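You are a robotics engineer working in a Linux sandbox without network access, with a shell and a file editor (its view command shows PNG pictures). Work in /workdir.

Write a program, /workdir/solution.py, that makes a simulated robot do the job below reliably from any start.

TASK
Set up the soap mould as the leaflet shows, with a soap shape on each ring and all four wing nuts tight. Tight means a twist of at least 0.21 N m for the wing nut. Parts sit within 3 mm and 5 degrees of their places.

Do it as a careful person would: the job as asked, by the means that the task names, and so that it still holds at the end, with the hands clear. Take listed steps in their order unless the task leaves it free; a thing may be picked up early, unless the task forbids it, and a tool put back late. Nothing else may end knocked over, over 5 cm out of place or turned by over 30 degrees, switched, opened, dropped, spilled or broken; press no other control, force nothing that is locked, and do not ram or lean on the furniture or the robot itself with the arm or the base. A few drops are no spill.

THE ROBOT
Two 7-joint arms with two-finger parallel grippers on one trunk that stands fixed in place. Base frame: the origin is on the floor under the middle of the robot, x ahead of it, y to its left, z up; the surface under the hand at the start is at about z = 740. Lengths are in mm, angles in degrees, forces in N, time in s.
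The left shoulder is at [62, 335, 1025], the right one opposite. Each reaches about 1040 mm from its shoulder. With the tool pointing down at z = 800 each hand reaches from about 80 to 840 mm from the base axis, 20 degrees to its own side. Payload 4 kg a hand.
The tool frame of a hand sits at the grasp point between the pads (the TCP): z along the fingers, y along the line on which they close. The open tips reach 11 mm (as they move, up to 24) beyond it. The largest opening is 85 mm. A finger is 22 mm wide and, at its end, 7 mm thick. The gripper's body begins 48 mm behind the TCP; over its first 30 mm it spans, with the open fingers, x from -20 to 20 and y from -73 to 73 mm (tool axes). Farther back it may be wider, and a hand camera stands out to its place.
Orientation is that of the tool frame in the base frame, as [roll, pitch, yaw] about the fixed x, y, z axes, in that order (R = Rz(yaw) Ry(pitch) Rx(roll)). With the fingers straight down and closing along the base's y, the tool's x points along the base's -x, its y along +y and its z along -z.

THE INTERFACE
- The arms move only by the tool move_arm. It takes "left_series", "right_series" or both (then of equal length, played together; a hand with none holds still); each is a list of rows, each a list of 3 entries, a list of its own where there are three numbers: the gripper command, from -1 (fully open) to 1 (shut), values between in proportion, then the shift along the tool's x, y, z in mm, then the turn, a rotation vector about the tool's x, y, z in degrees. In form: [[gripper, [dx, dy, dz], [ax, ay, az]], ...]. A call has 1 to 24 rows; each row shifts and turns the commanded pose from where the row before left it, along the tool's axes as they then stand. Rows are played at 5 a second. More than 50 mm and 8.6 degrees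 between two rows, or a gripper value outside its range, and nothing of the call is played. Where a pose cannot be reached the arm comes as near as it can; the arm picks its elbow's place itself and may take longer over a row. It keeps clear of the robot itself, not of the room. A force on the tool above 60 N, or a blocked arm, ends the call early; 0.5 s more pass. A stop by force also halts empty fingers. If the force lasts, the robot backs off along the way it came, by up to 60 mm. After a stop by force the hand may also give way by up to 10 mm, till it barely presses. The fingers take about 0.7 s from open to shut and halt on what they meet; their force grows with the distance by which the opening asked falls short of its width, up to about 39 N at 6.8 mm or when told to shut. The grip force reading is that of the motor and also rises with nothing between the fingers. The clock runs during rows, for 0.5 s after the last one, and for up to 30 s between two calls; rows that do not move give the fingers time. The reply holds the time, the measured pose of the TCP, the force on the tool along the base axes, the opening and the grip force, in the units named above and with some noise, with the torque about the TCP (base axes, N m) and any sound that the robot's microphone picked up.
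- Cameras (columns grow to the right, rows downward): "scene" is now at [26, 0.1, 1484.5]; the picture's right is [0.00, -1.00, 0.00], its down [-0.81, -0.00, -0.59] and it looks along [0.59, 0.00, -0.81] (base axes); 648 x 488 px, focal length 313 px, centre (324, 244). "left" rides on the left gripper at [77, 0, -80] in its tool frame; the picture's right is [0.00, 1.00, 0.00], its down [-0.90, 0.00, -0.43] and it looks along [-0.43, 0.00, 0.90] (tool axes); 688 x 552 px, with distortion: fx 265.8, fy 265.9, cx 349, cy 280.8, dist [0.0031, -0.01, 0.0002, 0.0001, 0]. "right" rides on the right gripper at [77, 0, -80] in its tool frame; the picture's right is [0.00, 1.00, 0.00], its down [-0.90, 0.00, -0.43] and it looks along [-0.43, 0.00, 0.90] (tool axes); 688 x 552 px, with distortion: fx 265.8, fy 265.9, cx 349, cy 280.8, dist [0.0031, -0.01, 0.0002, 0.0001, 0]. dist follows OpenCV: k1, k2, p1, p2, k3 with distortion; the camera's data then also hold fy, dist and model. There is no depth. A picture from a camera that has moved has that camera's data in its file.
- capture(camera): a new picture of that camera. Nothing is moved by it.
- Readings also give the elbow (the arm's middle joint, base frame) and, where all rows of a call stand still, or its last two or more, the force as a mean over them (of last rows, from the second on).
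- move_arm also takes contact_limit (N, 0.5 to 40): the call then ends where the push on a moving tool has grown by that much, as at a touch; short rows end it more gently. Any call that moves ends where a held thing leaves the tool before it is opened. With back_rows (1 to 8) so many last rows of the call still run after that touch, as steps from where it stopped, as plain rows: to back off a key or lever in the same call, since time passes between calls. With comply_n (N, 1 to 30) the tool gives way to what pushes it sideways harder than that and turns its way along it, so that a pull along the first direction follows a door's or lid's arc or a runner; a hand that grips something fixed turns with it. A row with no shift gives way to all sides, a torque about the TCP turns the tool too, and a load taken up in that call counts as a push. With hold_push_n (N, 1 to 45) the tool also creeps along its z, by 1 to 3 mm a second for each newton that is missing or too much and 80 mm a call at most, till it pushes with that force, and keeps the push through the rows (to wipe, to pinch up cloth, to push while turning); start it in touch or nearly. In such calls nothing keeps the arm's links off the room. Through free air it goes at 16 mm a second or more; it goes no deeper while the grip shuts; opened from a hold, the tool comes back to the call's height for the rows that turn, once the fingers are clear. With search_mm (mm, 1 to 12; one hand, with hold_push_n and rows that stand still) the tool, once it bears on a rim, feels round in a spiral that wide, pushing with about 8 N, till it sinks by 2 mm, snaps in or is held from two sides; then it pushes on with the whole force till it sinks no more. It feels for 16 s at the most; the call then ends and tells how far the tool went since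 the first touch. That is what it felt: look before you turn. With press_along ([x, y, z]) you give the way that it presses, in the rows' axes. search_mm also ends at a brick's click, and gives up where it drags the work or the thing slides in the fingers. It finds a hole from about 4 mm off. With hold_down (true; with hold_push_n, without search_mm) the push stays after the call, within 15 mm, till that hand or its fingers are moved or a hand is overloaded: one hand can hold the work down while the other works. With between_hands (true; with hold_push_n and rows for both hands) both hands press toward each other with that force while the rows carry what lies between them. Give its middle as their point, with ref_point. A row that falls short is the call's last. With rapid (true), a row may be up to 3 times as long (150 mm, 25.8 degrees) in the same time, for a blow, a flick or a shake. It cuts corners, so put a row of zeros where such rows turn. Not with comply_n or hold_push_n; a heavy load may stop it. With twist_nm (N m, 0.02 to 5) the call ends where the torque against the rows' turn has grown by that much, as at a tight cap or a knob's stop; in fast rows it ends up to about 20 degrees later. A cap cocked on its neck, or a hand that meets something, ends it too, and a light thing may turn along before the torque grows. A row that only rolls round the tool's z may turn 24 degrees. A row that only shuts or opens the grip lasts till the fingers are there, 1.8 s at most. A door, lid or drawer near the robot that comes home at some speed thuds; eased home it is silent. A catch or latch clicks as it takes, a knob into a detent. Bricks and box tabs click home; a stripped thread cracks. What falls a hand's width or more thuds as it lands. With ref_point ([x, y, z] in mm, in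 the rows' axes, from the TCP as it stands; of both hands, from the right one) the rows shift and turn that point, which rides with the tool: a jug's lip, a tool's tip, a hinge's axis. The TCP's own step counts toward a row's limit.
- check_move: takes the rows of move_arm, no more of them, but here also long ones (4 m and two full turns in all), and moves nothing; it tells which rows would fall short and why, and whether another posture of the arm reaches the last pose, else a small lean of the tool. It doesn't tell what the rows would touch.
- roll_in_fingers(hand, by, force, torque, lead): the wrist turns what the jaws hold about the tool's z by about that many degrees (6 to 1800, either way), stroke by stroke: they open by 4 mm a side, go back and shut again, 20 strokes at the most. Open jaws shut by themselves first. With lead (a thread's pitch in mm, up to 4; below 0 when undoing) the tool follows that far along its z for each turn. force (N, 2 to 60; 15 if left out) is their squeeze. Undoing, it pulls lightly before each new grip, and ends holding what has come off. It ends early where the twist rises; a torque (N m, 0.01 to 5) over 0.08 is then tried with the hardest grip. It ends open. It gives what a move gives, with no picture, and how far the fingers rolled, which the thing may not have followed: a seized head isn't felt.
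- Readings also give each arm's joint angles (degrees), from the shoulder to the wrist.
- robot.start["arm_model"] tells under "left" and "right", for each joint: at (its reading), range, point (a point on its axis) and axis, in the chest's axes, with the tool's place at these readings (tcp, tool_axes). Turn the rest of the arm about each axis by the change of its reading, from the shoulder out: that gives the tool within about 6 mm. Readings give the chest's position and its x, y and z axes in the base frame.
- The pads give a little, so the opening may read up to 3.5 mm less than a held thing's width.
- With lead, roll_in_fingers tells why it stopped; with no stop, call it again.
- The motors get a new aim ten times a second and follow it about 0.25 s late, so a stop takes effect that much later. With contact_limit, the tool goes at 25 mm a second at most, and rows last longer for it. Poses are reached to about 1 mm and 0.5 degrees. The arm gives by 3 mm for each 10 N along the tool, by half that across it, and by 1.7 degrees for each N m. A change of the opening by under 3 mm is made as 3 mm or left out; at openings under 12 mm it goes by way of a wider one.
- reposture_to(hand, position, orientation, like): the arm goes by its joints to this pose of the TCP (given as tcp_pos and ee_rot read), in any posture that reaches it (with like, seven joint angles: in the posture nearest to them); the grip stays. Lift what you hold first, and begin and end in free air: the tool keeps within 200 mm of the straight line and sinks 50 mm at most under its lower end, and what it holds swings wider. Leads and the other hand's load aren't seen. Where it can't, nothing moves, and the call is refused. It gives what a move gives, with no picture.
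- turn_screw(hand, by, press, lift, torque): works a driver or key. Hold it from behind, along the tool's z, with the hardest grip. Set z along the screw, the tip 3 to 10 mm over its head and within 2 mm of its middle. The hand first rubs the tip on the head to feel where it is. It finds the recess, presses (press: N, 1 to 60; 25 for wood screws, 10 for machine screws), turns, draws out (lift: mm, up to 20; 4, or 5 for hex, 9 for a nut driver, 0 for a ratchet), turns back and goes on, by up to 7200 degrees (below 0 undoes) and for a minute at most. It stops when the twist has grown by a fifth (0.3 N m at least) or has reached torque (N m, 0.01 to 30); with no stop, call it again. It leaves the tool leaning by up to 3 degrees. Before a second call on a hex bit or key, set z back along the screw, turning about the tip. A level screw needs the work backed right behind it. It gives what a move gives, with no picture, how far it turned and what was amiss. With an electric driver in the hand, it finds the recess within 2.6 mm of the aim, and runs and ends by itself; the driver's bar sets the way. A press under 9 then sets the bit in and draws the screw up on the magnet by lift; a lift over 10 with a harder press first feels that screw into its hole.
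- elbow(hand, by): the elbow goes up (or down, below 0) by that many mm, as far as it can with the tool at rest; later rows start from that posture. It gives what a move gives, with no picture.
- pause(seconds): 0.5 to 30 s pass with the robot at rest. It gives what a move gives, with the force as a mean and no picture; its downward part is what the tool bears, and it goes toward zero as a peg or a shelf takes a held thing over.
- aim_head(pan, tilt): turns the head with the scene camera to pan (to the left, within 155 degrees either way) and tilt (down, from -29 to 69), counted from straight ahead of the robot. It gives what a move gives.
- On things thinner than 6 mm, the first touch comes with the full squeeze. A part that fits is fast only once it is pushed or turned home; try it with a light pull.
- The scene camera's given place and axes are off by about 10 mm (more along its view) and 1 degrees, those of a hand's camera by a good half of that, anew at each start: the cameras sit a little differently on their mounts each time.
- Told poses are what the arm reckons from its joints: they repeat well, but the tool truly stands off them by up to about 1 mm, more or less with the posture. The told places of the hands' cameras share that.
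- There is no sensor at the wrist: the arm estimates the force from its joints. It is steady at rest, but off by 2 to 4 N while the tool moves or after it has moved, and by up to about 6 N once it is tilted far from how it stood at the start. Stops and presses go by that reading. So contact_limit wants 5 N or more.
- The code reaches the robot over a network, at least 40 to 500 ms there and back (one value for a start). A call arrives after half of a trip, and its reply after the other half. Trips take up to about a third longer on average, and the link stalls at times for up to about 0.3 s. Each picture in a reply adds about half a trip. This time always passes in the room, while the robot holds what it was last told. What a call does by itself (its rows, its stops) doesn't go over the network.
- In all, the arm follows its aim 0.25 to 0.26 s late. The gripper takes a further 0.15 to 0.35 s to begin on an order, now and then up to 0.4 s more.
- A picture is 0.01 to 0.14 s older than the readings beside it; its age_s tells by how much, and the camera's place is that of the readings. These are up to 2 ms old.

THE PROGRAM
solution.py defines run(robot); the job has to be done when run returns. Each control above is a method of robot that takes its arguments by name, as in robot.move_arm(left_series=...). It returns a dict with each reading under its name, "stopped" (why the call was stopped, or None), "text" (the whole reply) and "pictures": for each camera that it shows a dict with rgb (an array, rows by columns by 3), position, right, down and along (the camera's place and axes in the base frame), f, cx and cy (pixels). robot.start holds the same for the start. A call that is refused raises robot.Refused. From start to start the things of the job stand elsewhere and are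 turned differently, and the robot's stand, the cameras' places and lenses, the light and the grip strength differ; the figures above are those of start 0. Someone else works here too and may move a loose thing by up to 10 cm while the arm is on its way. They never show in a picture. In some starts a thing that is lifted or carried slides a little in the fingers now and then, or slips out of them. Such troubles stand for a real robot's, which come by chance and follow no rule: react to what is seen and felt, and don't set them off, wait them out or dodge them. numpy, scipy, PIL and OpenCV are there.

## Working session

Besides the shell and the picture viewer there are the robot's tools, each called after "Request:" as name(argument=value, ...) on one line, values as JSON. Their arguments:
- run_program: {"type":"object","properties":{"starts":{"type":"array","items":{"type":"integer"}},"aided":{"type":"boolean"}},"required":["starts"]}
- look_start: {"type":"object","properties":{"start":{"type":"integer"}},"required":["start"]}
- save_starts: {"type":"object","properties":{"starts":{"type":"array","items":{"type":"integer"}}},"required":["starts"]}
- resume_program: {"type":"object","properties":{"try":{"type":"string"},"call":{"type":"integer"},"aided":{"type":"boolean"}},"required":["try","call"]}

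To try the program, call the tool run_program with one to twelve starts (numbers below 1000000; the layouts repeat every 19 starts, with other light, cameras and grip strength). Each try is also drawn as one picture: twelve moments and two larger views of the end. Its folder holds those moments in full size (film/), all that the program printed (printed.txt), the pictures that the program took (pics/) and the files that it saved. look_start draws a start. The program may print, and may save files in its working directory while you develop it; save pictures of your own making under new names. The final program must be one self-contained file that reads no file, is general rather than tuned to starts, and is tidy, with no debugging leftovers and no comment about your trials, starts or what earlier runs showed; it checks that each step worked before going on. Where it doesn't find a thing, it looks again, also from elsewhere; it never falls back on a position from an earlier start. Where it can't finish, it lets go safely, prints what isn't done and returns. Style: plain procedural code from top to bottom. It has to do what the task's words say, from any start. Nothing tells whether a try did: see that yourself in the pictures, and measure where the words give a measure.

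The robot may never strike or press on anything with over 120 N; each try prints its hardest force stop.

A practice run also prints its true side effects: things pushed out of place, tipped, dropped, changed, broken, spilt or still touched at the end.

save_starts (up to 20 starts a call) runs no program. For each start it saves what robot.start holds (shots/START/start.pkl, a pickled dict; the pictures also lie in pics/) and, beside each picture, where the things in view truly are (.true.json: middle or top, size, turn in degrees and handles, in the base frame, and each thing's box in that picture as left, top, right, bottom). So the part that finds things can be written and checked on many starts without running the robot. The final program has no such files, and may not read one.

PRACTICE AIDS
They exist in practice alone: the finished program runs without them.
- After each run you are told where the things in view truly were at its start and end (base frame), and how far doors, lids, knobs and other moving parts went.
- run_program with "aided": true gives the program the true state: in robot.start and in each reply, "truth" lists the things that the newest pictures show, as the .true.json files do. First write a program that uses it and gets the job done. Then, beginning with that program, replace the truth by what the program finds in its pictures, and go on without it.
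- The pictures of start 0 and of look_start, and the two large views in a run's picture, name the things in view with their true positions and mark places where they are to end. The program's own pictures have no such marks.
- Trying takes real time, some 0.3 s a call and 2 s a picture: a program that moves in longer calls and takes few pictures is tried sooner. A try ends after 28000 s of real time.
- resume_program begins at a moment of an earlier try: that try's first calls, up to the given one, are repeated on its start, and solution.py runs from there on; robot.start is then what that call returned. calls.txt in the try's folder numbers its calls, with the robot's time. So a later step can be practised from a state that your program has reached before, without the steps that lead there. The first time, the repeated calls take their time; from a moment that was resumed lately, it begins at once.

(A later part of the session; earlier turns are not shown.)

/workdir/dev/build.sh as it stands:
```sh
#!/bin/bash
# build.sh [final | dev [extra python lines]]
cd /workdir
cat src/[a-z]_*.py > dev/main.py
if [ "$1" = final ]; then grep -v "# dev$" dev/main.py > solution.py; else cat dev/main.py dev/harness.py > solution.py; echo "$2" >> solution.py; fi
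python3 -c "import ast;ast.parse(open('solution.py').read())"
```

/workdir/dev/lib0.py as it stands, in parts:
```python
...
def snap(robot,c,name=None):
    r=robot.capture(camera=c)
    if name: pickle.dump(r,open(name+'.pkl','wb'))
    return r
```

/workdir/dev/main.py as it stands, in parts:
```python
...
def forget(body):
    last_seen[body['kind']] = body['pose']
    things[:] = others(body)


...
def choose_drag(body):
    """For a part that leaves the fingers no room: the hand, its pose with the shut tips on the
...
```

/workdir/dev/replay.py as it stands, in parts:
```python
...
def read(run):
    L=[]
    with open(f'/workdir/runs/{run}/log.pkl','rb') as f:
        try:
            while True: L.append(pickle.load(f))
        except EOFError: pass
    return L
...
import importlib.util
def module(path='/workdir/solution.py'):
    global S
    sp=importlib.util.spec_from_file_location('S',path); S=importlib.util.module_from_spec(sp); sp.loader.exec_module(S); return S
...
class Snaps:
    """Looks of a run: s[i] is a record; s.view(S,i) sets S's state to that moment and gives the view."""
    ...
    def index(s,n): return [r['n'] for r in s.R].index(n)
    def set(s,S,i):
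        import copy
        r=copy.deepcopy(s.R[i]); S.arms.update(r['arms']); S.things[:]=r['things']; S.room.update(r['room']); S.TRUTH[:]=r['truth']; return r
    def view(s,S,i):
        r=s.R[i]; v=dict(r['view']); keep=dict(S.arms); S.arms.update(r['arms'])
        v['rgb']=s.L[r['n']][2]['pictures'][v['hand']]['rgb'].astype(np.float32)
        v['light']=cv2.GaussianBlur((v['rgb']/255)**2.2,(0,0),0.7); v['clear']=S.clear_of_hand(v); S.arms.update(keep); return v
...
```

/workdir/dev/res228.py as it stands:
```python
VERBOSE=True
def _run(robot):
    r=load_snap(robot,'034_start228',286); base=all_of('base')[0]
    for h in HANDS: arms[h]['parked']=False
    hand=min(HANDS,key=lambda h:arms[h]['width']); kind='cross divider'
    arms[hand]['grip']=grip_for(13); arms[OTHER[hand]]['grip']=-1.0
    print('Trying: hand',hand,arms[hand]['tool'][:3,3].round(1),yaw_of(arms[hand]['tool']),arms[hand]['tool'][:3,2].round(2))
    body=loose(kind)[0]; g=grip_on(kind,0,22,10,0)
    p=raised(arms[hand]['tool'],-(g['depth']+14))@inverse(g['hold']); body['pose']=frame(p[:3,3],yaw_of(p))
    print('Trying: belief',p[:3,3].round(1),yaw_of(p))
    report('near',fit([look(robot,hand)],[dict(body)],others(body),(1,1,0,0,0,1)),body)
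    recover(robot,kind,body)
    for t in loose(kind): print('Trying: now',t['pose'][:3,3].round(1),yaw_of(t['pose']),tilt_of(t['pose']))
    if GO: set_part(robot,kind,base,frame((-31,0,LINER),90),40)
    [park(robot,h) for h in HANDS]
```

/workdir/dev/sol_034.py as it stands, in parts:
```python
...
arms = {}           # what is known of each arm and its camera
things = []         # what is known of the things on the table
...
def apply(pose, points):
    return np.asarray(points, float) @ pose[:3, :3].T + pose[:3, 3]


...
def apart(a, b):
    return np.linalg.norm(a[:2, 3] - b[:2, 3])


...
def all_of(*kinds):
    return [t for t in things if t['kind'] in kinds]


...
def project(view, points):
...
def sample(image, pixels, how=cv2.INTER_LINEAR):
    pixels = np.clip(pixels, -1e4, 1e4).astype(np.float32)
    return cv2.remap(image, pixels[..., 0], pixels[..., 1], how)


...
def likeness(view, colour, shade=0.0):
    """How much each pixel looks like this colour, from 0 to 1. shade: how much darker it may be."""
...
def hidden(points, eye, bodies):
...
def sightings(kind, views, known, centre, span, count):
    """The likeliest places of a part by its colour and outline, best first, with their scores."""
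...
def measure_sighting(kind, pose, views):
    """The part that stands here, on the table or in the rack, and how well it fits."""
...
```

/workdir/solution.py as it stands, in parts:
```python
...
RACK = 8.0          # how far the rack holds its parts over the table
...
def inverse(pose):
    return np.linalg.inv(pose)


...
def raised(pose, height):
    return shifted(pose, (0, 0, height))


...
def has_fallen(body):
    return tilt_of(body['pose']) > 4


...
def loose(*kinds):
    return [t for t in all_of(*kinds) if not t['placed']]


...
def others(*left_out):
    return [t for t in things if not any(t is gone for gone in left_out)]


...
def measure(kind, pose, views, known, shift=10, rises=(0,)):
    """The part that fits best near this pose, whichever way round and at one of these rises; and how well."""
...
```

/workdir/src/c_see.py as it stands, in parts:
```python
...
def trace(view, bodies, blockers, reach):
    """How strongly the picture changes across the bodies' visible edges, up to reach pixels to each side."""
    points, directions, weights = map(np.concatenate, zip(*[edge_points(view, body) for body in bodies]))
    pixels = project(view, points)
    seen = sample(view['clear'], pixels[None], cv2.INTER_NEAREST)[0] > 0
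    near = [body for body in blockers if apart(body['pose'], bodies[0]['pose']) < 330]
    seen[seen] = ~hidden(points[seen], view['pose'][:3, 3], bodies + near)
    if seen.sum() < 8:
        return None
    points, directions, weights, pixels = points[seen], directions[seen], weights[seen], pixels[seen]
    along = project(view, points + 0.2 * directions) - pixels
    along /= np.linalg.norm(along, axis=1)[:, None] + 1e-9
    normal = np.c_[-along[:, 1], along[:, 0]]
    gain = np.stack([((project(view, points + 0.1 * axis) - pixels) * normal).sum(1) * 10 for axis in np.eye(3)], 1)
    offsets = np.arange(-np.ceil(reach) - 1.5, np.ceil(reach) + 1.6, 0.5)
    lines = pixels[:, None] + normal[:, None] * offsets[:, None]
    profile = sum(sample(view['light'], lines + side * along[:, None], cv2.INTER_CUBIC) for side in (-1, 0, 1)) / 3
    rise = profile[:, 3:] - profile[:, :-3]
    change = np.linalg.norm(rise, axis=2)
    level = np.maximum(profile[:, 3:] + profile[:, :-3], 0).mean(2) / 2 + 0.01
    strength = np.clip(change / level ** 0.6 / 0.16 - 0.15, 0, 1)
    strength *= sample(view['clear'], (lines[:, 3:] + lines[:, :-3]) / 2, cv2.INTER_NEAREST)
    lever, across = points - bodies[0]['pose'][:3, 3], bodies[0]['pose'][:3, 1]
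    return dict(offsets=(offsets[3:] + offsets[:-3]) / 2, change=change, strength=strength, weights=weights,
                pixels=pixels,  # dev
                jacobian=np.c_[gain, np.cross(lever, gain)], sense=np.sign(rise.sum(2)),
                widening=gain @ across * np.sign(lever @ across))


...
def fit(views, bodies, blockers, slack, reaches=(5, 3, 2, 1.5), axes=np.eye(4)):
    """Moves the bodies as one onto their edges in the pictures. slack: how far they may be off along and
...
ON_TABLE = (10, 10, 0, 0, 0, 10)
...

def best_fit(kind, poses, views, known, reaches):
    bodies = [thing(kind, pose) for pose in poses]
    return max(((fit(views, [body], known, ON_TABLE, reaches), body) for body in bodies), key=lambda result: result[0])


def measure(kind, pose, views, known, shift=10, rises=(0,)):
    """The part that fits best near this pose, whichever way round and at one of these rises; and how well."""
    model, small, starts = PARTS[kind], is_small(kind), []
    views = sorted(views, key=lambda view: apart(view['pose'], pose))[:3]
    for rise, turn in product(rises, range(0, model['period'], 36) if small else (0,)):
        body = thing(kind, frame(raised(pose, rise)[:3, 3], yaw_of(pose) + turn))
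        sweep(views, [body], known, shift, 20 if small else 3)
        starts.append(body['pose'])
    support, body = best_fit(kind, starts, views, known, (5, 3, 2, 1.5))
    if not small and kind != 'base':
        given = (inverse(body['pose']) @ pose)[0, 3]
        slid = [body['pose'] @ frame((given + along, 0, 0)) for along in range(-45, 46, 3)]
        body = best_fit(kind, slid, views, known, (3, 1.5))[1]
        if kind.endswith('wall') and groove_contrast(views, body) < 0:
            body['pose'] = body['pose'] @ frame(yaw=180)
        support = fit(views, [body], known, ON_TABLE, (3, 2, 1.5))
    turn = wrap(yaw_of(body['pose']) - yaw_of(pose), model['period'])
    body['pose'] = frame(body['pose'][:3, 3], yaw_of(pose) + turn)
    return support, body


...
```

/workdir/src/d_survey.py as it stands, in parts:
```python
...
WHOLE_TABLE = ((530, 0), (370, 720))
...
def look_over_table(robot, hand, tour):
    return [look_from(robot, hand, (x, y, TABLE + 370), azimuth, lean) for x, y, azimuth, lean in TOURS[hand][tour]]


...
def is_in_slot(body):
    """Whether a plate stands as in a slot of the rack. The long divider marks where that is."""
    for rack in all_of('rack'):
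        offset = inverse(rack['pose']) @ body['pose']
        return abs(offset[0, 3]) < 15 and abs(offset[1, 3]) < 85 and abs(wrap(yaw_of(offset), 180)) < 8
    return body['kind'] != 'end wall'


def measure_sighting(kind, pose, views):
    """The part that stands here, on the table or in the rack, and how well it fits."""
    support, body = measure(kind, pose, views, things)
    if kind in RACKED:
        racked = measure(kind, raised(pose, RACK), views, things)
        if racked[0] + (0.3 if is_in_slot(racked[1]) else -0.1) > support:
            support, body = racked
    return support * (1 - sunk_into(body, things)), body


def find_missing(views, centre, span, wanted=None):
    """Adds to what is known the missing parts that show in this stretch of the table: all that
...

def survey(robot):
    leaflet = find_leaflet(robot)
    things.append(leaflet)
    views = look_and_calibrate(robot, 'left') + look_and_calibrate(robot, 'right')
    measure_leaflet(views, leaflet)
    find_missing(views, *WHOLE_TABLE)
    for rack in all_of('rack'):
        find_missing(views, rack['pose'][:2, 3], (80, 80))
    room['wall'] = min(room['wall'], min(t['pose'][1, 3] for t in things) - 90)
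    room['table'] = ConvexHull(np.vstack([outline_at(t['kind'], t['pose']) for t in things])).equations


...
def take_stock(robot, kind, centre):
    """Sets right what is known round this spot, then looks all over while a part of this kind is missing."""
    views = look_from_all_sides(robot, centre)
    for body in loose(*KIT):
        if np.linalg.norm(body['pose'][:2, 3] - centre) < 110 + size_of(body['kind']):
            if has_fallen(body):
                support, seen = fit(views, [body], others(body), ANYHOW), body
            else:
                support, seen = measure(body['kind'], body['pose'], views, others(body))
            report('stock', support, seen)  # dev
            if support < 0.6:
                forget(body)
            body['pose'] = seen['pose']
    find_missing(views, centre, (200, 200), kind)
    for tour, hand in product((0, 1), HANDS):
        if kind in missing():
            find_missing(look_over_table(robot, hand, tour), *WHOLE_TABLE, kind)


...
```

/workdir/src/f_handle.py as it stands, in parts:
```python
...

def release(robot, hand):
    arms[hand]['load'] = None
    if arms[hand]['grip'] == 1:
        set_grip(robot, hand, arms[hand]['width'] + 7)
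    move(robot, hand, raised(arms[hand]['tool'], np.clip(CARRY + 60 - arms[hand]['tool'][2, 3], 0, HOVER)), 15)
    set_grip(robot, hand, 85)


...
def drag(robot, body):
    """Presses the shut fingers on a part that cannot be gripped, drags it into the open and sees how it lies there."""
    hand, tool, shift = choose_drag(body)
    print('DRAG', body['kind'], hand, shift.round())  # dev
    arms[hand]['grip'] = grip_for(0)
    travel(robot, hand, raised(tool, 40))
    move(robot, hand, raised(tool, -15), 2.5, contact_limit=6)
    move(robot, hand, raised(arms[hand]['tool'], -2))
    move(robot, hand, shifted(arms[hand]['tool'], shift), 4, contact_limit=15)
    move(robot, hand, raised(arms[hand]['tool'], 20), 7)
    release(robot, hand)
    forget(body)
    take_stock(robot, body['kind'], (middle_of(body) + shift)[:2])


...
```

```bash
cd /workdir; cat > dev/t229.py <<'E'
import sys,glob; sys.path.insert(0,'/workdir/dev')
from replay import *
S=module('/workdir/dev/sol_034.py')
def crest(views,body,known):
    out=[]
    for v in views:
        line=np.c_[np.linspace(-78,78,27),np.zeros(27),np.full(27,39.8)]
        pts=S.apply(body['pose'],line); px=S.project(v,pts)
        seen=(S.sample(v['clear'],px[None],cv2.INTER_NEAREST)[0]>0)&~S.hidden(pts,v['pose'][:3,3],[k for k in known if S.apart(k['pose'],body['pose'])<330])
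        if seen.sum()<4: continue
        side=S.project(v,S.apply(body['pose'],line+(0,2,0)))-px
        along=np.gradient(px,axis=0); n=np.c_[-along[:,1],along[:,0]]; n/=np.linalg.norm(n,axis=1)[:,None]
        w=np.abs((side*n).sum(1))[:,None]+2
        g=np.log(v['rgb'].min(2)+6)
        c,l,r=(S.sample(g,(px+k*w*n)[None])[0][seen] for k in (0,1,-1))
        like=S.sample(S.likeness(v,'white').astype(np.float32),px[None])[0][seen]
        out.append((seen.sum(),np.median(c-np.maximum(l,r)),np.median(like)))
    return out
runs=[r for r in sorted(glob.glob('/workdir/runs/02[4-9]_*')+glob.glob('/workdir/runs/03[0-4]_*')) if os.path.exists(r+'/log.pkl') and os.path.exists(r+'/snap.pkl')]
for run in runs[int(sys.argv[1])::2]:
    name=os.path.basename(run); sn=Snaps(name)
    after=[i for i,r in enumerate(sn.R) if sum(t['kind']=='cross divider' for t in r['things'])==2]
    if not after: print(name,'no survey'); continue
    r=sn.set(S,after[0]); true=S.all_of('cross divider')
    S.things[:]=[t for t in S.things if t['kind'] in S.PARTS and t['kind']!='cross divider']
    views=[]
    for i in range(after[0]):
        v=sn.view(S,i); v['pose']=v['tool']@S.arms[v['hand']]['mount']; views.append(v)
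    print(name,len(views),flush=True)
    for score,pose in S.sightings('cross divider',views,S.things,*S.WHOLE_TABLE,9):
        sup,b=S.measure_sighting('cross divider',pose,views)
        ok=any(S.apart(t['pose'],b['pose'])<12 for t in true)
        if sup>0.4 or ok:
            near=sorted(views,key=lambda v:S.apart(v['pose'],pose))[:3]
            print('   %s %.2f sup %.2f'%('TRUE ' if ok else 'false',score,sup),b['pose'][:3,3].round(),' '.join('(%d %.2f %.2f)'%o for o in crest(near,b,S.things)),flush=True)
E
export OMP_NUM_THREADS=1; (timeout 200 python3 dev/t229.py 0 > dev/t229a.txt 2>&1 & timeout 200 python3 dev/t229.py 1 > dev/t229b.txt 2>&1; wait); cat dev/t229a.txt dev/t229b.txt
```

```text
025_start19 14
   TRUE  0.28 sup 0.90 [ 380. -318.  748.] (27 1.00 0.71) (27 1.09 0.67) (11 0.35 0.72)
   TRUE  0.26 sup 0.85 [ 412. -316.  748.] (27 0.89 0.70) (27 1.13 0.65) (16 1.02 0.74)
   false 0.20 sup 0.52 [452. 569. 740.] (27 0.00 0.38)
   false 0.19 sup 0.55 [734. -39. 748.] (19 -0.45 0.02) (15 0.19 0.74) (12 -0.14 0.57)
   false 0.18 sup 0.48 [580. 285. 740.] (27 -1.19 0.00) (10 0.07 0.00)
   false 0.18 sup 0.47 [728.  28. 740.] (27 -0.07 0.21) (19 -0.52 0.02)
   false 0.17 sup 0.56 [613. 569. 740.] (27 0.01 0.32)
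025_start21 14
   TRUE  0.35 sup 0.93 [ 292. -270.  748.] (26 1.12 0.80) (24 1.06 0.84) (27 0.87 0.94)
   TRUE  0.34 sup 0.93 [ 324. -269.  748.] (26 1.18 0.63) (27 1.22 0.96) (18 1.20 0.86)
   false 0.25 sup 0.67 [422. 324. 740.] (27 -0.35 0.00) (27 -0.03 0.60)
   false 0.23 sup 0.52 [360. 352. 740.] (27 -0.59 0.00) (27 -0.02 0.38)
   false 0.20 sup 0.44 [ 658. -110.  748.] (5 -0.14 0.33) (25 -0.09 0.38)
   false 0.18 sup 0.47 [401.  52. 740.] (27 -0.10 0.02) (25 -0.10 0.21) (25 -0.09 0.29)
025_start25 14
   TRUE  0.49 sup 0.92 [ 292. -220.  748.] (16 1.14 1.00) (27 1.01 1.00)
   TRUE  0.48 sup 0.92 [ 324. -220.  748.] (16 1.16 1.00) (27 1.18 1.00)
   false 0.25 sup 0.58 [ 292. -166.  748.] (7 1.13 1.00) (27 0.87 1.00) (27 0.88 0.92)
   false 0.23 sup 0.53 [ 324. -167.  748.] (7 1.13 1.00) (27 1.10 1.00) (10 -0.01 0.37)
   false 0.23 sup 0.57 [ 292. -276.  748.] (25 1.08 1.00) (27 0.88 1.00)
025_start3 14
   TRUE  0.42 sup 0.93 [ 329. -228.  748.] (18 1.13 0.86) (27 1.11 0.95) (6 1.00 0.88)
   TRUE  0.37 sup 0.93 [ 297. -228.  748.] (18 1.07 0.93) (27 0.79 0.97) (4 0.40 0.88)
   false 0.32 sup 0.62 [433. 352. 740.] (27 -0.39 0.04)
   false 0.31 sup 0.67 [488. 341. 740.] (27 -0.54 0.00) (5 -0.07 0.00)
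   false 0.24 sup 0.45 [442. 155. 740.] (27 -0.14 0.29) (27 -0.07 0.19) (27 -0.12 0.24)
   false 0.21 sup 0.45 [622.  95. 740.] (22 -0.03 0.35) (22 -0.16 0.14) (22 0.12 0.42)
   false 0.21 sup 0.55 [ 330. -173.  748.] (9 1.11 0.95) (27 1.06 0.95) (27 1.05 0.85)
025_start31 14
   TRUE  0.49 sup 0.88 [ 410. -319.  748.] (27 1.05 0.95) (27 1.24 0.79)
   TRUE  0.48 sup 0.92 [ 378. -317.  748.] (27 1.07 0.89) (27 1.09 0.86) (5 0.51 0.85)
   false 0.30 sup 0.72 [ 409. -348.  748.] (27 1.04 0.93) (27 1.23 0.78)
   false 0.28 sup 0.65 [ 380. -283.  748.] (25 1.07 0.87) (27 1.08 0.84) (10 0.23 0.57)
025_start7 14
   TRUE  0.43 sup 0.90 [ 336. -166.  748.] (9 1.02 1.00) (27 0.86 0.98) (19 1.04 0.88)
   TRUE  0.36 sup 0.90 [ 309. -148.  748.] (5 0.45 1.00) (27 0.81 0.99) (20 1.12 0.88)
   false 0.31 sup 0.57 [411. 381. 740.] (27 -0.61 0.00) (27 -0.06 0.60)
   false 0.24 sup 0.57 [ 305. -211.  748.] (18 0.31 0.81) (27 0.82 0.98) (10 1.09 0.88)
   false 0.24 sup 0.55 [654.  49. 748.] (21 -1.13 0.00) (27 -0.14 0.20)
029_start54 14
   TRUE  0.45 sup 0.91 [ 371. -203.  748.] (14 1.13 0.89) (27 1.05 0.84) (27 1.11 0.64)
   TRUE  0.43 sup 0.90 [ 403. -204.  748.] (14 0.91 0.90) (27 1.06 0.86) (27 1.29 0.68)
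   false 0.31 sup 0.71 [744. 102. 740.] (22 -1.02 0.00) (11 -0.15 0.68)
   false 0.25 sup 0.66 [ 401. -241.  748.] (20 0.89 0.89) (27 1.07 0.74) (27 1.29 0.68)
   false 0.25 sup 0.72 [ 373. -170.  748.] (27 1.02 0.85) (9 1.11 0.90) (27 1.12 0.63)
032_start216 14
   TRUE  0.30 sup 0.84 [ 335. -166.  748.] (7 0.89 0.74) (27 0.68 0.75) (18 1.09 0.81)
   false 0.29 sup 0.44 [407. 379. 740.] (27 -0.05 0.00) (27 -0.04 0.57)
   TRUE  0.25 sup 0.85 [ 309. -148.  748.] (4 0.33 0.74) (27 0.65 0.76) (19 1.32 0.80)
   false 0.22 sup 0.41 [543. 662. 740.] (27 -1.54 0.00)
   false 0.21 sup 0.40 [654.  36. 748.] (26 -0.06 0.22) (27 -0.11 0.26)
025_start20 14
   TRUE  0.28 sup 0.92 [ 376. -205.  748.] (15 0.88 0.75) (27 0.99 0.73) (27 0.98 0.54)
   TRUE  0.28 sup 0.89 [ 408. -206.  748.] (15 0.76 0.77) (27 0.95 0.70) (16 0.97 0.67)
   false 0.24 sup 0.52 [409. 375. 740.] (27 -0.69 0.00)
025_start24 14
   TRUE  0.45 sup 0.93 [ 289. -157.  748.] (8 0.99 1.00) (27 0.99 1.00) (24 1.17 0.78)
   TRUE  0.34 sup 0.90 [ 258. -153.  748.] (8 0.91 1.00) (27 1.13 0.72) (27 0.37 1.00)
   false 0.25 sup 0.49 [206. 484. 740.] (27 0.02 0.46) (16 -1.20 0.00)
   false 0.23 sup 0.48 [417. 162. 740.] (27 -0.10 0.23) (27 -0.11 0.24) (27 -0.10 0.11)
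025_start27 14
   TRUE  0.33 sup 0.93 [ 310. -246.  748.] (22 1.10 0.88) (27 1.14 0.89) (20 1.07 0.71)
   TRUE  0.32 sup 0.93 [ 278. -247.  748.] (23 0.99 0.90) (27 0.47 0.90) (17 0.48 0.71)
   false 0.26 sup 0.54 [434. 291. 740.] (27 -0.27 0.00) (7 -0.05 0.34) (11 -0.11 0.22)
   false 0.20 sup 0.53 [365. 344. 740.] (27 -0.58 0.00) (27 -0.05 0.35)
   false 0.19 sup 0.64 [ 278. -290.  748.] (27 0.98 0.89) (27 0.49 0.88) (10 0.46 0.71)
025_start30 14
   TRUE  0.32 sup 0.92 [ 319. -344.  748.] (27 1.09 0.72) (18 0.99 0.77) (10 0.86 0.76)
   TRUE  0.29 sup 0.94 [ 351. -343.  748.] (27 1.17 0.71) (27 1.12 0.75) (13 0.96 0.76)
   false 0.20 sup 0.72 [533. 206. 740.] (27 -1.03 0.00) (23 0.04 0.00) (8 -0.06 0.27)
   false 0.19 sup 0.66 [ 319. -317.  748.] (27 1.10 0.72) (23 0.95 0.75) (14 0.78 0.76)
   false 0.18 sup 0.68 [ 352. -380.  748.] (27 1.15 0.69) (27 1.11 0.73) (7 0.99 0.76)
025_start4 14
   TRUE  0.36 sup 0.94 [ 374. -209.  748.] (17 1.06 0.91) (27 1.03 0.90) (27 1.13 0.66)
   TRUE  0.35 sup 0.91 [ 406. -212.  748.] (17 0.90 0.97) (27 1.06 0.86) (27 1.27 0.63)
   false 0.18 sup 0.59 [ 400. -272.  748.] (27 0.88 0.95) (27 1.05 0.53) (27 0.55 0.59)
   false 0.18 sup 0.64 [ 369. -258.  748.] (25 1.02 0.78) (27 1.04 0.68) (27 0.51 0.64)
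   false 0.18 sup 0.65 [ 412. -154.  748.] (27 0.96 0.85) (7 0.89 0.98) (27 1.23 0.57)
025_start9 no survey
031_start200 4
   false 0.22 sup 0.79 [ 328. -273.  740.] (27 0.53 0.82) (27 0.52 0.82) (27 -0.62 0.02)
   false 0.16 sup 0.44 [419.   5. 740.] (11 -0.04 0.43) (27 -0.69 0.00) (27 -0.02 0.40)
034_start228 14
   TRUE  0.24 sup 0.82 [ 380. -318.  748.] (27 0.95 0.59) (27 1.12 0.64) (9 0.45 0.89)
   TRUE  0.23 sup 0.74 [ 412. -317.  748.] (27 0.86 0.59) (27 1.21 0.61) (11 0.75 0.87)
   false 0.23 sup 0.79 [580. 256. 740.] (27 -1.28 0.00)
   false 0.19 sup 0.57 [556. 569. 740.] (27 -0.00 0.36)
   false 0.18 sup 0.57 [733. -37. 748.] (19 -0.54 0.00) (11 0.26 0.66) (13 -0.22 0.51)
   false 0.17 sup 0.41 [341. 363. 740.] (27 -0.97 0.00) (27 0.01 0.57)
```

```bash
cd /workdir; diff -rq src dev/src_033; cat dev/ed.py; python3 - <<'E'
def sub(path, old, new):
    s=open(path).read(); assert s.count(old)==1,(path,old,s.count(old)); open(path,'w').write(s.replace(old,new))
C,D,F='src/c_see.py','src/d_survey.py','src/f_handle.py'
sub(C,'''def best_fit(kind, poses''','''def top_contrast(views, body, known):
    """How much brighter a thin plate's top is than what shows on both its sides. Stray parallel edges lack that."""
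    line = apply(body['pose'], np.linspace((-78, 0, 39.8), (78, 0, 39.8), 27))
    contrasts = []
    for view in views:
        pixels = project(view, line)
        seen = (sample(view['clear'], pixels[None], cv2.INTER_NEAREST)[0] > 0) & ~hidden(line, view['pose'][:3, 3], known)
        aside = project(view, line + 2 * body['pose'][:3, 1]) - pixels
        aside *= 1 + 2 / (np.linalg.norm(aside, axis=1)[:, None] + 1e-9)
        top, left, right = np.log(sample(view['rgb'], np.array([pixels, pixels + aside, pixels - aside])).min(2) + 6)
        contrasts += list((top - np.maximum(left, right))[seen])
    return np.median(contrasts) if contrasts else 0.0


def best_fit(kind, poses''')
sub(C,'''        support = fit(views, [body], known, ON_TABLE, (3, 2, 1.5))
''','''        support = fit(views, [body], known, ON_TABLE, (3, 2, 1.5))
    if kind == 'cross divider':
        support *= np.clip(0.7 + 3 * top_contrast(views, body, known), 0.3, 1)
''')
sub(D,'''def survey(robot):''','''def search_table(views, wanted=None):
    find_missing(views, *WHOLE_TABLE, wanted)
    for rack in all_of('rack'):
        find_missing(views, rack['pose'][:2, 3], (80, 80))


def survey(robot):''')
sub(D,'''    find_missing(views, *WHOLE_TABLE)
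    for rack in all_of('rack'):
        find_missing(views, rack['pose'][:2, 3], (80, 80))
    room''','''    search_table(views)
    room''')
sub(D,'''            find_missing(look_over_table(robot, hand, tour), *WHOLE_TABLE, kind)''','''            search_table(look_over_table(robot, hand, tour), kind)''')
sub(F,'''    hand, tool, shift = choose_drag(body)
''','''    forget(body)
    hand, tool, shift = choose_drag(body)
''')
sub(F,'''    release(robot, hand)
    forget(body)
    take_stock(robot, body['kind'], (middle_of''','''    release(robot, hand)
    take_stock(robot, body['kind'], (middle_of''')
E
diff -r dev/src_033 src; sed -n '/^def travel/,/^def [a-z_]*(.*/p;/^def way_to/,/^def [a-z_]*(.*/p' src/b_arms.py; grep -n "things" src/b_arms.py; grep -l "cross divider.*RELAY" runs/*/debug.txt
```

```text
def sub(fn,a,b,cnt=1):
    s=open(fn).read(); assert s.count(a)>=1,(fn,a); open(fn,'w').write(s.replace(a,b) if cnt==0 else s.replace(a,b,cnt))
def between(fn,a,b,new):
    s=open(fn).read(); i=s.index(a); j=s.index(b,i) if b else len(s); open(fn,'w').write(s[:i]+new+s[j:])
A,B,C,D,E_,F,G,Z=['/workdir/src/'+n+'.py' for n in 'a_parts b_arms c_see d_survey e_grip f_handle g_nuts z_run'.split()]
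diff -r dev/src_033/c_see.py src/c_see.py
302a303,316
> def top_contrast(views, body, known):
>     """How much brighter a thin plate's top is than what shows on both its sides. Stray parallel edges lack that."""
>     line = apply(body['pose'], np.linspace((-78, 0, 39.8), (78, 0, 39.8), 27))
>     contrasts = []
>     for view in views:
>         pixels = project(view, line)
>         seen = (sample(view['clear'], pixels[None], cv2.INTER_NEAREST)[0] > 0) & ~hidden(line, view['pose'][:3, 3], known)
>         aside = project(view, line + 2 * body['pose'][:3, 1]) - pixels
>         aside *= 1 + 2 / (np.linalg.norm(aside, axis=1)[:, None] + 1e-9)
>         top, left, right = np.log(sample(view['rgb'], np.array([pixels, pixels + aside, pixels - aside])).min(2) + 6)
>         contrasts += list((top - np.maximum(left, right))[seen])
>     return np.median(contrasts) if contrasts else 0.0
> 
> 
323a338,339
>     if kind == 'cross divider':
>         support *= np.clip(0.7 + 3 * top_contrast(views, body, known), 0.3, 1)
diff -r dev/src_033/d_survey.py src/d_survey.py
204a205,210
> def search_table(views, wanted=None):
>     find_missing(views, *WHOLE_TABLE, wanted)
>     for rack in all_of('rack'):
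>         find_missing(views, rack['pose'][:2, 3], (80, 80))
> 
> 
210,212c216
<     find_missing(views, *WHOLE_TABLE)
<     for rack in all_of('rack'):
<         find_missing(views, rack['pose'][:2, 3], (80, 80))
---
>     search_table(views)
246c250
<             find_missing(look_over_table(robot, hand, tour), *WHOLE_TABLE, kind)
---
>             search_table(look_over_table(robot, hand, tour), kind)
diff -r dev/src_033/f_handle.py src/f_handle.py
172a173
>     forget(body)
182d182
<     forget(body)
def way_to(hand, goal):
    """Up, back from the leaflet and out of a steep lean, across with the wrist turning the way it can, and down."""
    start = arms[hand]['tool']
    turn = (bearing(hand, goal) - SIDE[hand] * wrist_turn(hand, goal)
            - bearing(hand, start) + SIDE[hand] * present_turn(hand))
    front = np.inf if apart(start, goal) < 60 and abs(turn) < 30 else front_of_leaflet()
    high = [raised(pose, max(0, CARRY - pose[2, 3])) for pose in (start, goal)]
    back = [shifted(pose, (min(0, front - pose[0, 3]), 0, 0)) for pose in high]
    back = [pose if tilt_of(pose) > 140 else tool_frame(pose[:3, 3], yaw_of(pose)) for pose in back]
    across = steps_to(back[0], back[1], turn, length=40)
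    shoulder = arms[hand]['shoulder'][:2]
    near = min([270] + [np.linalg.norm(wrist(pose)[:2] - shoulder) for pose in back])
    for pose in across:
        offset = wrist(pose)[:2] - shoulder
        pose[:2, 3] += offset * max(0, near / np.linalg.norm(offset) - 1)
        pose[1, 3] -= min(0, off_wall(pose))
    poses = []
    for leg in (steps_to(start, high[0]), steps_to(high[0], back[0]), across, steps_to(back[1], high[1]),
                steps_to(high[1], goal)):
        last = poses[-1] if poses else start
        if len(leg) > 1 or not np.allclose(leg[0], last, atol=1e-3):
            poses += ([last] if poses else []) + leg
    return poses or [goal]


def straighten(robot, hand, pose):
def travel(robot, hand, goal):
    """Goes to a pose through free air, with the other hand out of the way."""
    park(robot, OTHER[hand])
    arms[hand]['parked'] = False
    stopped = glide(robot, hand, way_to(hand, goal))
    if stopped == SHORT:
        print('      SHORT', hand, goal[:3, 3].round(), arms[hand]['tool'][:3, 3].round(), arms[hand]['joints'])  # dev
        glide(robot, hand, way_to(hand, aloft(hand, arms[hand]['tool'])))
        straighten(robot, hand, aloft(hand, goal))
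        stopped = glide(robot, hand, way_to(hand, goal))
    check(stopped)


def rest_pose(hand):
runs/031_start200/debug.txt
```

```bash
cd /workdir; dev/build.sh dev "VERBOSE=True"; cp solution.py dev/sol_036.py; grep -v "^  #" runs/031_start200/debug.txt | grep -n "cross divider" | cut -c1-130
cat > dev/t230.py <<'E'
import sys,glob; sys.path.insert(0,'/workdir/dev')
from replay import *
S=module('/workdir/dev/sol_036.py')
for name in ('031_start200','034_start228','035_start228'):
    sn=Snaps(name); print(name)
    for i,r in enumerate(sn.R):
        r=sn.set(S,i); 
        if r['caller'] not in('take','look_from','_run') or r['n']<(60 if name[:3]=='034' else 0): continue
        v=sn.view(S,i)
        for b in S.loose('cross divider'):
            if S.has_fallen(b) or S.apart(b['pose'],v['pose'])>450: continue
            sup,seen=S.measure('cross divider',b['pose'],[v],S.others(b))
            print('  n',r['n'],r['caller'],'sup %.2f contrast %.2f'%(sup,S.top_contrast([v],seen,S.others(b))),seen['pose'][:3,3].round(1))
E
cat > dev/t231.py <<'E'
import sys,glob,io,contextlib; sys.path.insert(0,'/workdir/dev')
from replay import *
S=module('/workdir/dev/sol_036.py')
runs=[r for r in sorted(glob.glob('/workdir/runs/02[59]_*')+glob.glob('/workdir/runs/03[24]_*')) if os.path.exists(r+'/log.pkl') and os.path.exists(r+'/snap.pkl')]
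for run in runs[::-1]:
    name=os.path.basename(run); sn=Snaps(name)
    after=[i for i,r in enumerate(sn.R) if sum(t['kind']=='cross divider' for t in r['things'])==2]
    if not after: continue
    for rep in range(6 if name[:3]=='034' else 1):
        rng=np.random.default_rng(rep)
        r=sn.set(S,after[0]); true=S.all_of('cross divider')
        S.things[:]=[t for t in S.things if t['kind'] in S.PARTS and t['kind']!='cross divider']
        views=[]
        for i in range(after[0]):
            v=sn.view(S,i); v['pose']=v['tool']@S.arms[v['hand']]['mount']
            if rep: v['rgb']=np.clip(v['rgb']+rng.normal(0,3,v['rgb'].shape),0,255).astype(np.float32); v['light']=cv2.GaussianBlur((v['rgb']/255)**2.2,(0,0),0.7)
            views.append(v)
        worst=max([0]+[sup for sc,p in S.sightings('cross divider',views,S.things,*S.WHOLE_TABLE,9) for sup,b in [S.measure_sighting('cross divider',p,views)] if min(abs((S.inverse(t['pose'])@b['pose'])[1,3])+0.1*S.apart(t['pose'],b['pose']) for t in true)>15])
        miss=S.missing; S.missing=lambda:[k for k in miss() if k=='cross divider']
        with contextlib.redirect_stdout(io.StringIO()): S.search_table(views)
        S.missing=miss
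        print(name,rep,'worst false %.2f'%worst,[round(min(S.apart(t['pose'],b['pose']) for t in true),1) for b in S.all_of('cross divider')],flush=True)
E
export OMP_NUM_THREADS=1; (timeout 170 python3 dev/t230.py > dev/t230.txt 2>&1 & timeout 170 python3 dev/t231.py > dev/t231.txt 2>&1; wait); cat dev/t230.txt dev/t231.txt
```

```text
1:DRAG cross divider right [-4. 60.  0.]
2:      stock cross divider 0.88 err [-1.7 -0.5 -1. ] -0.4 tilt 0.0/8
3:      found 0.34 cross divider 0.51 err [-18.9 -14.1  -8. ] -0.6 tilt 0.0/59
4:      found 0.17 cross divider 0.29 err [ 77.3 189.3  -8. ] -5.6 tilt 0.0/59
5:      found 0.16 cross divider 0.33 err [182.9  66.7  -8. ] 84.2 tilt 0.0/59
6:      found 0.16 cross divider 0.38 err [ -0.7 -16.6  -1. ] -0.4 tilt 0.0/8
7:      fallen cross divider 0.84 err [ 0.4 -0.5 -1.1] -0.3 tilt 59.8/59
8:cross divider right 187 RELAY 
9:      near cross divider 0.71 err [ 0.9 -1.2 -1.1] -0.4 tilt 59.8/59
15:      found 0.23 cross divider 0.21 err [147.2  53.5  18. ] 5.0 tilt 0.0/90
16:      found 0.19 cross divider 0.32 err [79.3 80.  18. ] 5.3 tilt 0.0/90
17:      found 0.17 cross divider 0.42 err [ 150.3 -102.4   26. ] 89.6 tilt 0.0/90
18:      found 0.16 cross divider 0.43 err [  51.5 -191.    18. ] -0.4 tilt 0.0/90
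19:      fallen cross divider 0.89 err [-0.1 -0.6  0.6] -0.3 tilt 90.5/90
20:cross divider left 46 RELAY HANDOVER
21:      near cross divider 0.81 err [ 0.1 -0.5  0.6] -0.5 tilt 90.5/90
23:      meeting cross divider 0.93 err [ 0.6 -0.1  1.5] 0.4 tilt 46.3/44
28:             cross divider 0.83 err [ 1.1 -0.2  0.7] 0.1 tilt 0.3/1
33:             cross divider 0.88 err [ 1.1 -0.1  0.2] -0.5 tilt 0.2/0
42:             cross divider 0.72 err [ 1.2 -0.7  0.2] -0.6 tilt 0.6/0
43:      miss cross divider [-0.2  0.5 -0.3] [ 0.1  0.6 -0.1]
44:      standing cross divider 0.85 err [ 1.9 -0.6  0.4] -0.6 tilt 0.1/0
45:      miss cross divider [ 0.3  0.6 -0. ] [-0.  0. -0.]
031_start200
  n 13 look_from sup 0.86 contrast 0.42 [ 328.2 -288.2  748. ]
  n 16 look_from sup 0.80 contrast 0.61 [ 328.9 -288.8  748. ]
  n 19 look_from sup 0.82 contrast 0.45 [ 328.5 -288.4  748. ]
  n 22 look_from sup 0.90 contrast 0.51 [ 328.3 -288.5  748. ]
  n 27 take sup 0.74 contrast 0.43 [ 330.  -308.2  748. ]
  n 54 look_from sup 0.00 contrast 0.00 [ 317.9 -333.5  748. ]
  n 57 look_from sup 0.11 contrast 0.00 [ 317.7 -258.7  748. ]
034_start228
  n 95 take sup 0.00 contrast 0.00 [ 371.8 -363.6  748. ]
  n 95 take sup 0.00 contrast 0.00 [ 403.9 -362.5  748. ]
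  n 98 take sup 0.00 contrast 0.00 [ 371.3 -363.6  748. ]
  n 98 take sup 0.00 contrast 0.00 [ 403.4 -362.5  748. ]
  n 137 take sup 0.94 contrast 0.34 [ 380.2 -318.6  748. ]
  n 137 take sup 0.95 contrast 0.99 [ 412.1 -315.8  748. ]
  n 140 take sup 0.90 contrast 0.28 [ 380.4 -318.5  748. ]
  n 140 take sup 0.94 contrast 1.01 [ 412.2 -315.6  748. ]
  n 177 take sup 0.93 contrast 0.31 [ 380.2 -318.9  748. ]
  n 177 take sup 0.94 contrast 0.91 [ 412.1 -315.9  748. ]
  n 180 take sup 0.94 contrast 0.80 [ 380.1 -318.7  748. ]
  n 180 take sup 0.94 contrast 0.92 [ 412.  -315.8  748. ]
  n 215 take sup 0.95 contrast 0.92 [ 380.5 -318.8  748. ]
  n 215 take sup 0.95 contrast 0.99 [ 412.3 -316.   748. ]
  n 218 take sup 0.96 contrast 0.35 [ 380.4 -318.8  748. ]
  n 218 take sup 0.92 contrast 0.95 [ 412.3 -316.   748. ]
  n 250 take sup 0.96 contrast 0.82 [ 380.3 -318.3  748. ]
  n 250 take sup 0.97 contrast 0.80 [ 412.2 -315.   748. ]
  n 253 take sup 0.93 contrast 0.49 [ 380.1 -318.2  748. ]
  n 253 take sup 0.96 contrast 0.51 [ 412.1 -315.3  748. ]
  n 286 take sup 0.97 contrast 0.82 [ 380.2 -317.8  748. ]
  n 289 take sup 0.97 contrast 0.57 [ 379.9 -318.5  748. ]
035_start228
  n 3 _run sup 0.17 contrast -0.46 [594.2 253.  739.5]
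  n 9 look_from sup 0.05 contrast 0.00 [582.6 220.4 739.5]
  n 12 look_from sup 0.07 contrast 0.00 [582.5 207.7 739.5]
  n 16 look_from sup 0.25 contrast -0.78 [585.8 254.3 739.5]
  n 19 look_from sup 0.17 contrast -0.45 [603.8 244.9 739.5]
  n 22 look_from sup 0.17 contrast -0.44 [601.1 217.5 739.5]
  n 25 look_from sup 0.25 contrast -1.02 [582.8 220.5 739.5]
034_start228 0 worst false 0.39 [np.float64(0.0), np.float64(0.0)]
034_start228 1 worst false 0.39 [np.float64(3.9), np.float64(0.0)]
034_start228 2 worst false 0.41 [np.float64(0.2), np.float64(0.0)]
034_start228 3 worst false 0.41 [np.float64(0.3), np.float64(0.0)]
034_start228 4 worst false 0.42 [np.float64(3.9), np.float64(0.0)]
034_start228 5 worst false 0.42 [np.float64(0.0), np.float64(0.0)]
032_start216 0 worst false 0.27 [np.float64(0.0), np.float64(0.0)]
029_start54 0 worst false 0.33 [np.float64(0.0), np.float64(0.0)]
025_start7 0 worst false 0.26 [np.float64(0.0), np.float64(0.0)]
025_start4 0 worst false 0.22 [np.float64(0.0), np.float64(0.0)]
```

```bash
cd /workdir; python3 - <<'E'
p='src/c_see.py'; s=open(p).read()
old='''        seen = (sample(view['clear'], pixels[None], cv2.INTER_NEAREST)[0] > 0) & ~hidden(line, view['pose'][:3, 3], known)
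'''
new='''        seen = sample(view['clear'], pixels[None], cv2.INTER_NEAREST)[0] > 0
        seen &= ~hidden(line, view['pose'][:3, 3], known)
'''
assert old in s; s=s.replace(old,new)
old='''    """How much brighter a thin plate's top is than what shows on both its sides. Stray parallel edges lack that."""'''
new='''    """How much brighter a cross divider's top is than what shows on both its sides. Stray edges lack that."""'''
assert old in s; s=s.replace(old,new); open(p,'w').write(s)
E
dev/build.sh dev "$(cat dev/res228.py)
GO=True"
```

```text
(no output)
```

Request:
resume_program(try="033_start228", call=303)

```text
start 228: the program ran to its end; ended at 718 s after 71 calls; force stops 0; side effects: none; picture: runs/036_start228/film.png
truly, at the start (base frame, mm): mould base middle [543.0, -50.0, 781.0], turned -90.0 degrees; long divider middle [444.0, -313.0, 768.0], turned -85.0 degrees; long wall middle [390.0, 49.0, 760.0], turned -85.0 degrees; end wall middle [478.0, -310.0, 768.0], turned -85.0 degrees; cross divider middle [380.0, -318.0, 768.0], turned -85.0 degrees; clamp bar middle [507.0, 260.0, 746.0], turned -90.0 degrees; long wall middle [452.0, 263.0, 760.0], turned 87.0 degrees; end wall middle [516.0, -307.0, 768.0], turned -85.0 degrees; cross divider middle [412.0, -316.0, 768.0], turned -85.0 degrees; clamp bar middle [609.0, 235.0, 746.0], turned 90.0 degrees; soap heart middle [486.0, -482.0, 752.0], turned -69.0 degrees; soap star middle [799.0, -412.0, 752.0], turned 163.0 degrees; soap flower middle [792.0, -272.0, 752.0], turned 72.0 degrees; soap flower middle [586.0, -252.0, 752.0], turned 10.0 degrees; soap star middle [644.0, -432.0, 752.0], turned -32.0 degrees; soap heart middle [698.0, -145.0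, 752.0], turned 91.0 degrees
truly, at the end (base frame, mm): mould base middle [543.0, -50.0, 781.0], turned -90.0 degrees; long divider middle [544.0, -51.0, 778.0], turned -90.0 degrees; long wall middle [453.0, -50.0, 778.0], turned -90.0 degrees; end wall middle [543.0, -147.0, 778.0], turned 0.0 degrees; cross divider middle [544.0, -19.0, 778.0], turned 0.0 degrees; clamp bar middle [507.0, 260.0, 746.0], turned -90.0 degrees; long wall middle [633.0, -51.0, 778.0], turned 90.0 degrees; end wall middle [544.0, 47.0, 778.0], turned 180.0 degrees; cross divider middle [544.0, -81.0, 778.0], turned 0.0 degrees; clamp bar middle [609.0, 235.0, 746.0], turned 90.0 degrees; soap heart middle [486.0, -482.0, 752.0], turned -69.0 degrees; soap star middle [799.0, -412.0, 752.0], turned 163.0 degrees; soap flower middle [792.0, -272.0, 752.0], turned 72.0 degrees; soap flower middle [586.0, -252.0, 752.0], turned 10.0 degrees; soap star middle [644.0, -432.0, 752.0], turned -32.0 degrees; soap heart middle [698.0, -145.0, 752.0], turned 91.0 degrees
Trying: hand left [593.8 268.4 817.6] 89.8 [ 0. -0. -1.]
Trying: belief [593.7 246.4 739.4] 89.8
Trying: now [ 412.1 -314.6  748. ] 94.90308662602379 0.0
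```

```bash
cd /workdir; grep -v "^  #" runs/036_start228/debug.txt | grep "found\|stock\|fallen\|hover\|miss" | cut -c1-120; dev/build.sh final; cp solution.py dev/final_037.py; cp -r src dev/src_037; diff dev/final_033.py solution.py; awk 'length>120' solution.py | wc -l; grep -n "# dev\|DEBUG\|report(\|open(\|pickle\|truth" solution.py; python3 -m pyflakes solution.py 2>&1 | head; python3 -c "import solution"; rm -rf __pycache__; df -h /workdir | tail -1; pgrep -a python
```

```text
      stock clamp bar 0.98 at [506.8 260.1 746. ] 89.9
      stock clamp bar 0.98 at [608.7 234.5 746. ] 90.1
      stock cross divider 0.20 at [600.7 232.8 759.4] 90.0
      found 0.32 cross divider 0.21 at [732.2  62.3 760. ] 92.3
      found 0.26 cross divider 0.14 at [492.3 263.6 760. ] 89.9
      found 0.18 cross divider 0.13 at [649.    0.6 760. ] 89.9
      found 0.18 cross divider 0.25 at [740.4 177.2 760. ] 92.3
      fallen cross divider 0.24 at [523.5 107.2 741.2] 1.0
      found 0.30 cross divider 0.52 at [434.5  -9.  768. ] 89.8
      found 0.25 cross divider 0.16 at [575.1 231.9 760. ] 89.8
      found 0.23 cross divider 0.92 at [ 412.1 -314.6  768. ] 94.9
      hover cross divider 0.97 at [ 412.9 -315.   768. ] 95.0
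      miss cross divider [0.2 0.4 0.1] [0.3 0.  0. ]
      miss cross divider [ 0.6  0.3 -0. ] [-0.  0.  0.]
860a861,875
> def top_contrast(views, body, known):
>     """How much brighter a cross divider's top is than what shows on both its sides. Stray edges lack that."""
>     line = apply(body['pose'], np.linspace((-78, 0, 39.8), (78, 0, 39.8), 27))
>     contrasts = []
>     for view in views:
>         pixels = project(view, line)
>         seen = sample(view['clear'], pixels[None], cv2.INTER_NEAREST)[0] > 0
>         seen &= ~hidden(line, view['pose'][:3, 3], known)
>         aside = project(view, line + 2 * body['pose'][:3, 1]) - pixels
>         aside *= 1 + 2 / (np.linalg.norm(aside, axis=1)[:, None] + 1e-9)
>         top, left, right = np.log(sample(view['rgb'], np.array([pixels, pixels + aside, pixels - aside])).min(2) + 6)
>         contrasts += list((top - np.maximum(left, right))[seen])
>     return np.median(contrasts) if contrasts else 0.0
> 
> 
881a897,898
>     if kind == 'cross divider':
>         support *= np.clip(0.7 + 3 * top_contrast(views, body, known), 0.3, 1)
1196a1214,1219
> def search_table(views, wanted=None):
>     find_missing(views, *WHOLE_TABLE, wanted)
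>     for rack in all_of('rack'):
>         find_missing(views, rack['pose'][:2, 3], (80, 80))
> 
> 
1202,1204c1225
<     find_missing(views, *WHOLE_TABLE)
<     for rack in all_of('rack'):
<         find_missing(views, rack['pose'][:2, 3], (80, 80))
---
>     search_table(views)
1237c1258
<             find_missing(look_over_table(robot, hand, tour), *WHOLE_TABLE, kind)
---
>             search_table(look_over_table(robot, hand, tour), kind)
1680a1702
>     forget(body)
1689d1710
<     forget(body)
0
python3.13: No module named pyflakes
/dev/vda        252G  2.9G   79G   4% /
```

```bash
cd /workdir; python3 - <<'E'
p='src/d_survey.py'; s=open(p).read()
old='''        racked = measure(kind, raised(pose, RACK), views, things)
        if racked[0] + (0.3 if is_in_slot(racked[1]) else -0.1) > support:
            support, body = racked
'''
new='''        racked_support, racked = measure(kind, raised(pose, RACK), views, things)
        favour = 0.3 if is_in_slot(racked) else -0.1
        if racked_support + favour > support:
            support, body = racked_support + min(favour, 0), racked
'''
assert old in s; open(p,'w').write(s.replace(old,new))
E
dev/build.sh dev "VERBOSE=True"; cp solution.py dev/sol_036.py
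dev/build.sh final; cp solution.py dev/final_037.py; rm -rf dev/src_037; cp -r src dev/src_037
OMP_NUM_THREADS=1 timeout 100 python3 - <<'E'
import sys; sys.path.insert(0,'/workdir/dev')
from replay import *
S=module('/workdir/solution.py'); S.TRUTH=[]
sn=Snaps('034_start228'); k=sn.index(53); sn.set(S,k); S.things[:]=S.all_of('base','leaflet')
views=[]
for i in range(k):
    v=sn.view(S,i); v['pose']=v['tool']@S.arms[v['hand']]['mount']; views.append(v)
S.search_table(views)
for t in S.things: print(t['kind'],t['pose'][:3,3].round(1))
E
rm -rf __pycache__; cmp solution.py dev/final_037.py; wc -l solution.py
```

```text
leaflet [754.4  41.4 740. ]
base [542.9 -50.1 740. ]
long wall [389.8  48.8 740. ]
long wall [452.2 263.2 740. ]
clamp bar [507.1 260.7 740. ]
clamp bar [608.8 235.2 740. ]
long divider [ 444.2 -313.6  748. ]
rack [ 444.2 -313.6  740. ]
end wall [ 515.5 -306.2  748. ]
end wall [ 477.8 -309.7  748. ]
cross divider [ 380.3 -318.3  748. ]
cross divider [ 412.3 -317.2  748. ]
heart [ 485.5 -481.3  740. ]
heart [ 698.6 -146.   740. ]
flower [ 585.5 -251.3  740. ]
flower [ 791.4 -273.2  740. ]
star [ 642.7 -431.6  740. ]
wing nut [371.  253.7 740. ]
wing nut [491.6 487.8 740. ]
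wing nut [718.  296.9 740. ]
wing nut [674.3 147.9 740. ]
2067 solution.py
```

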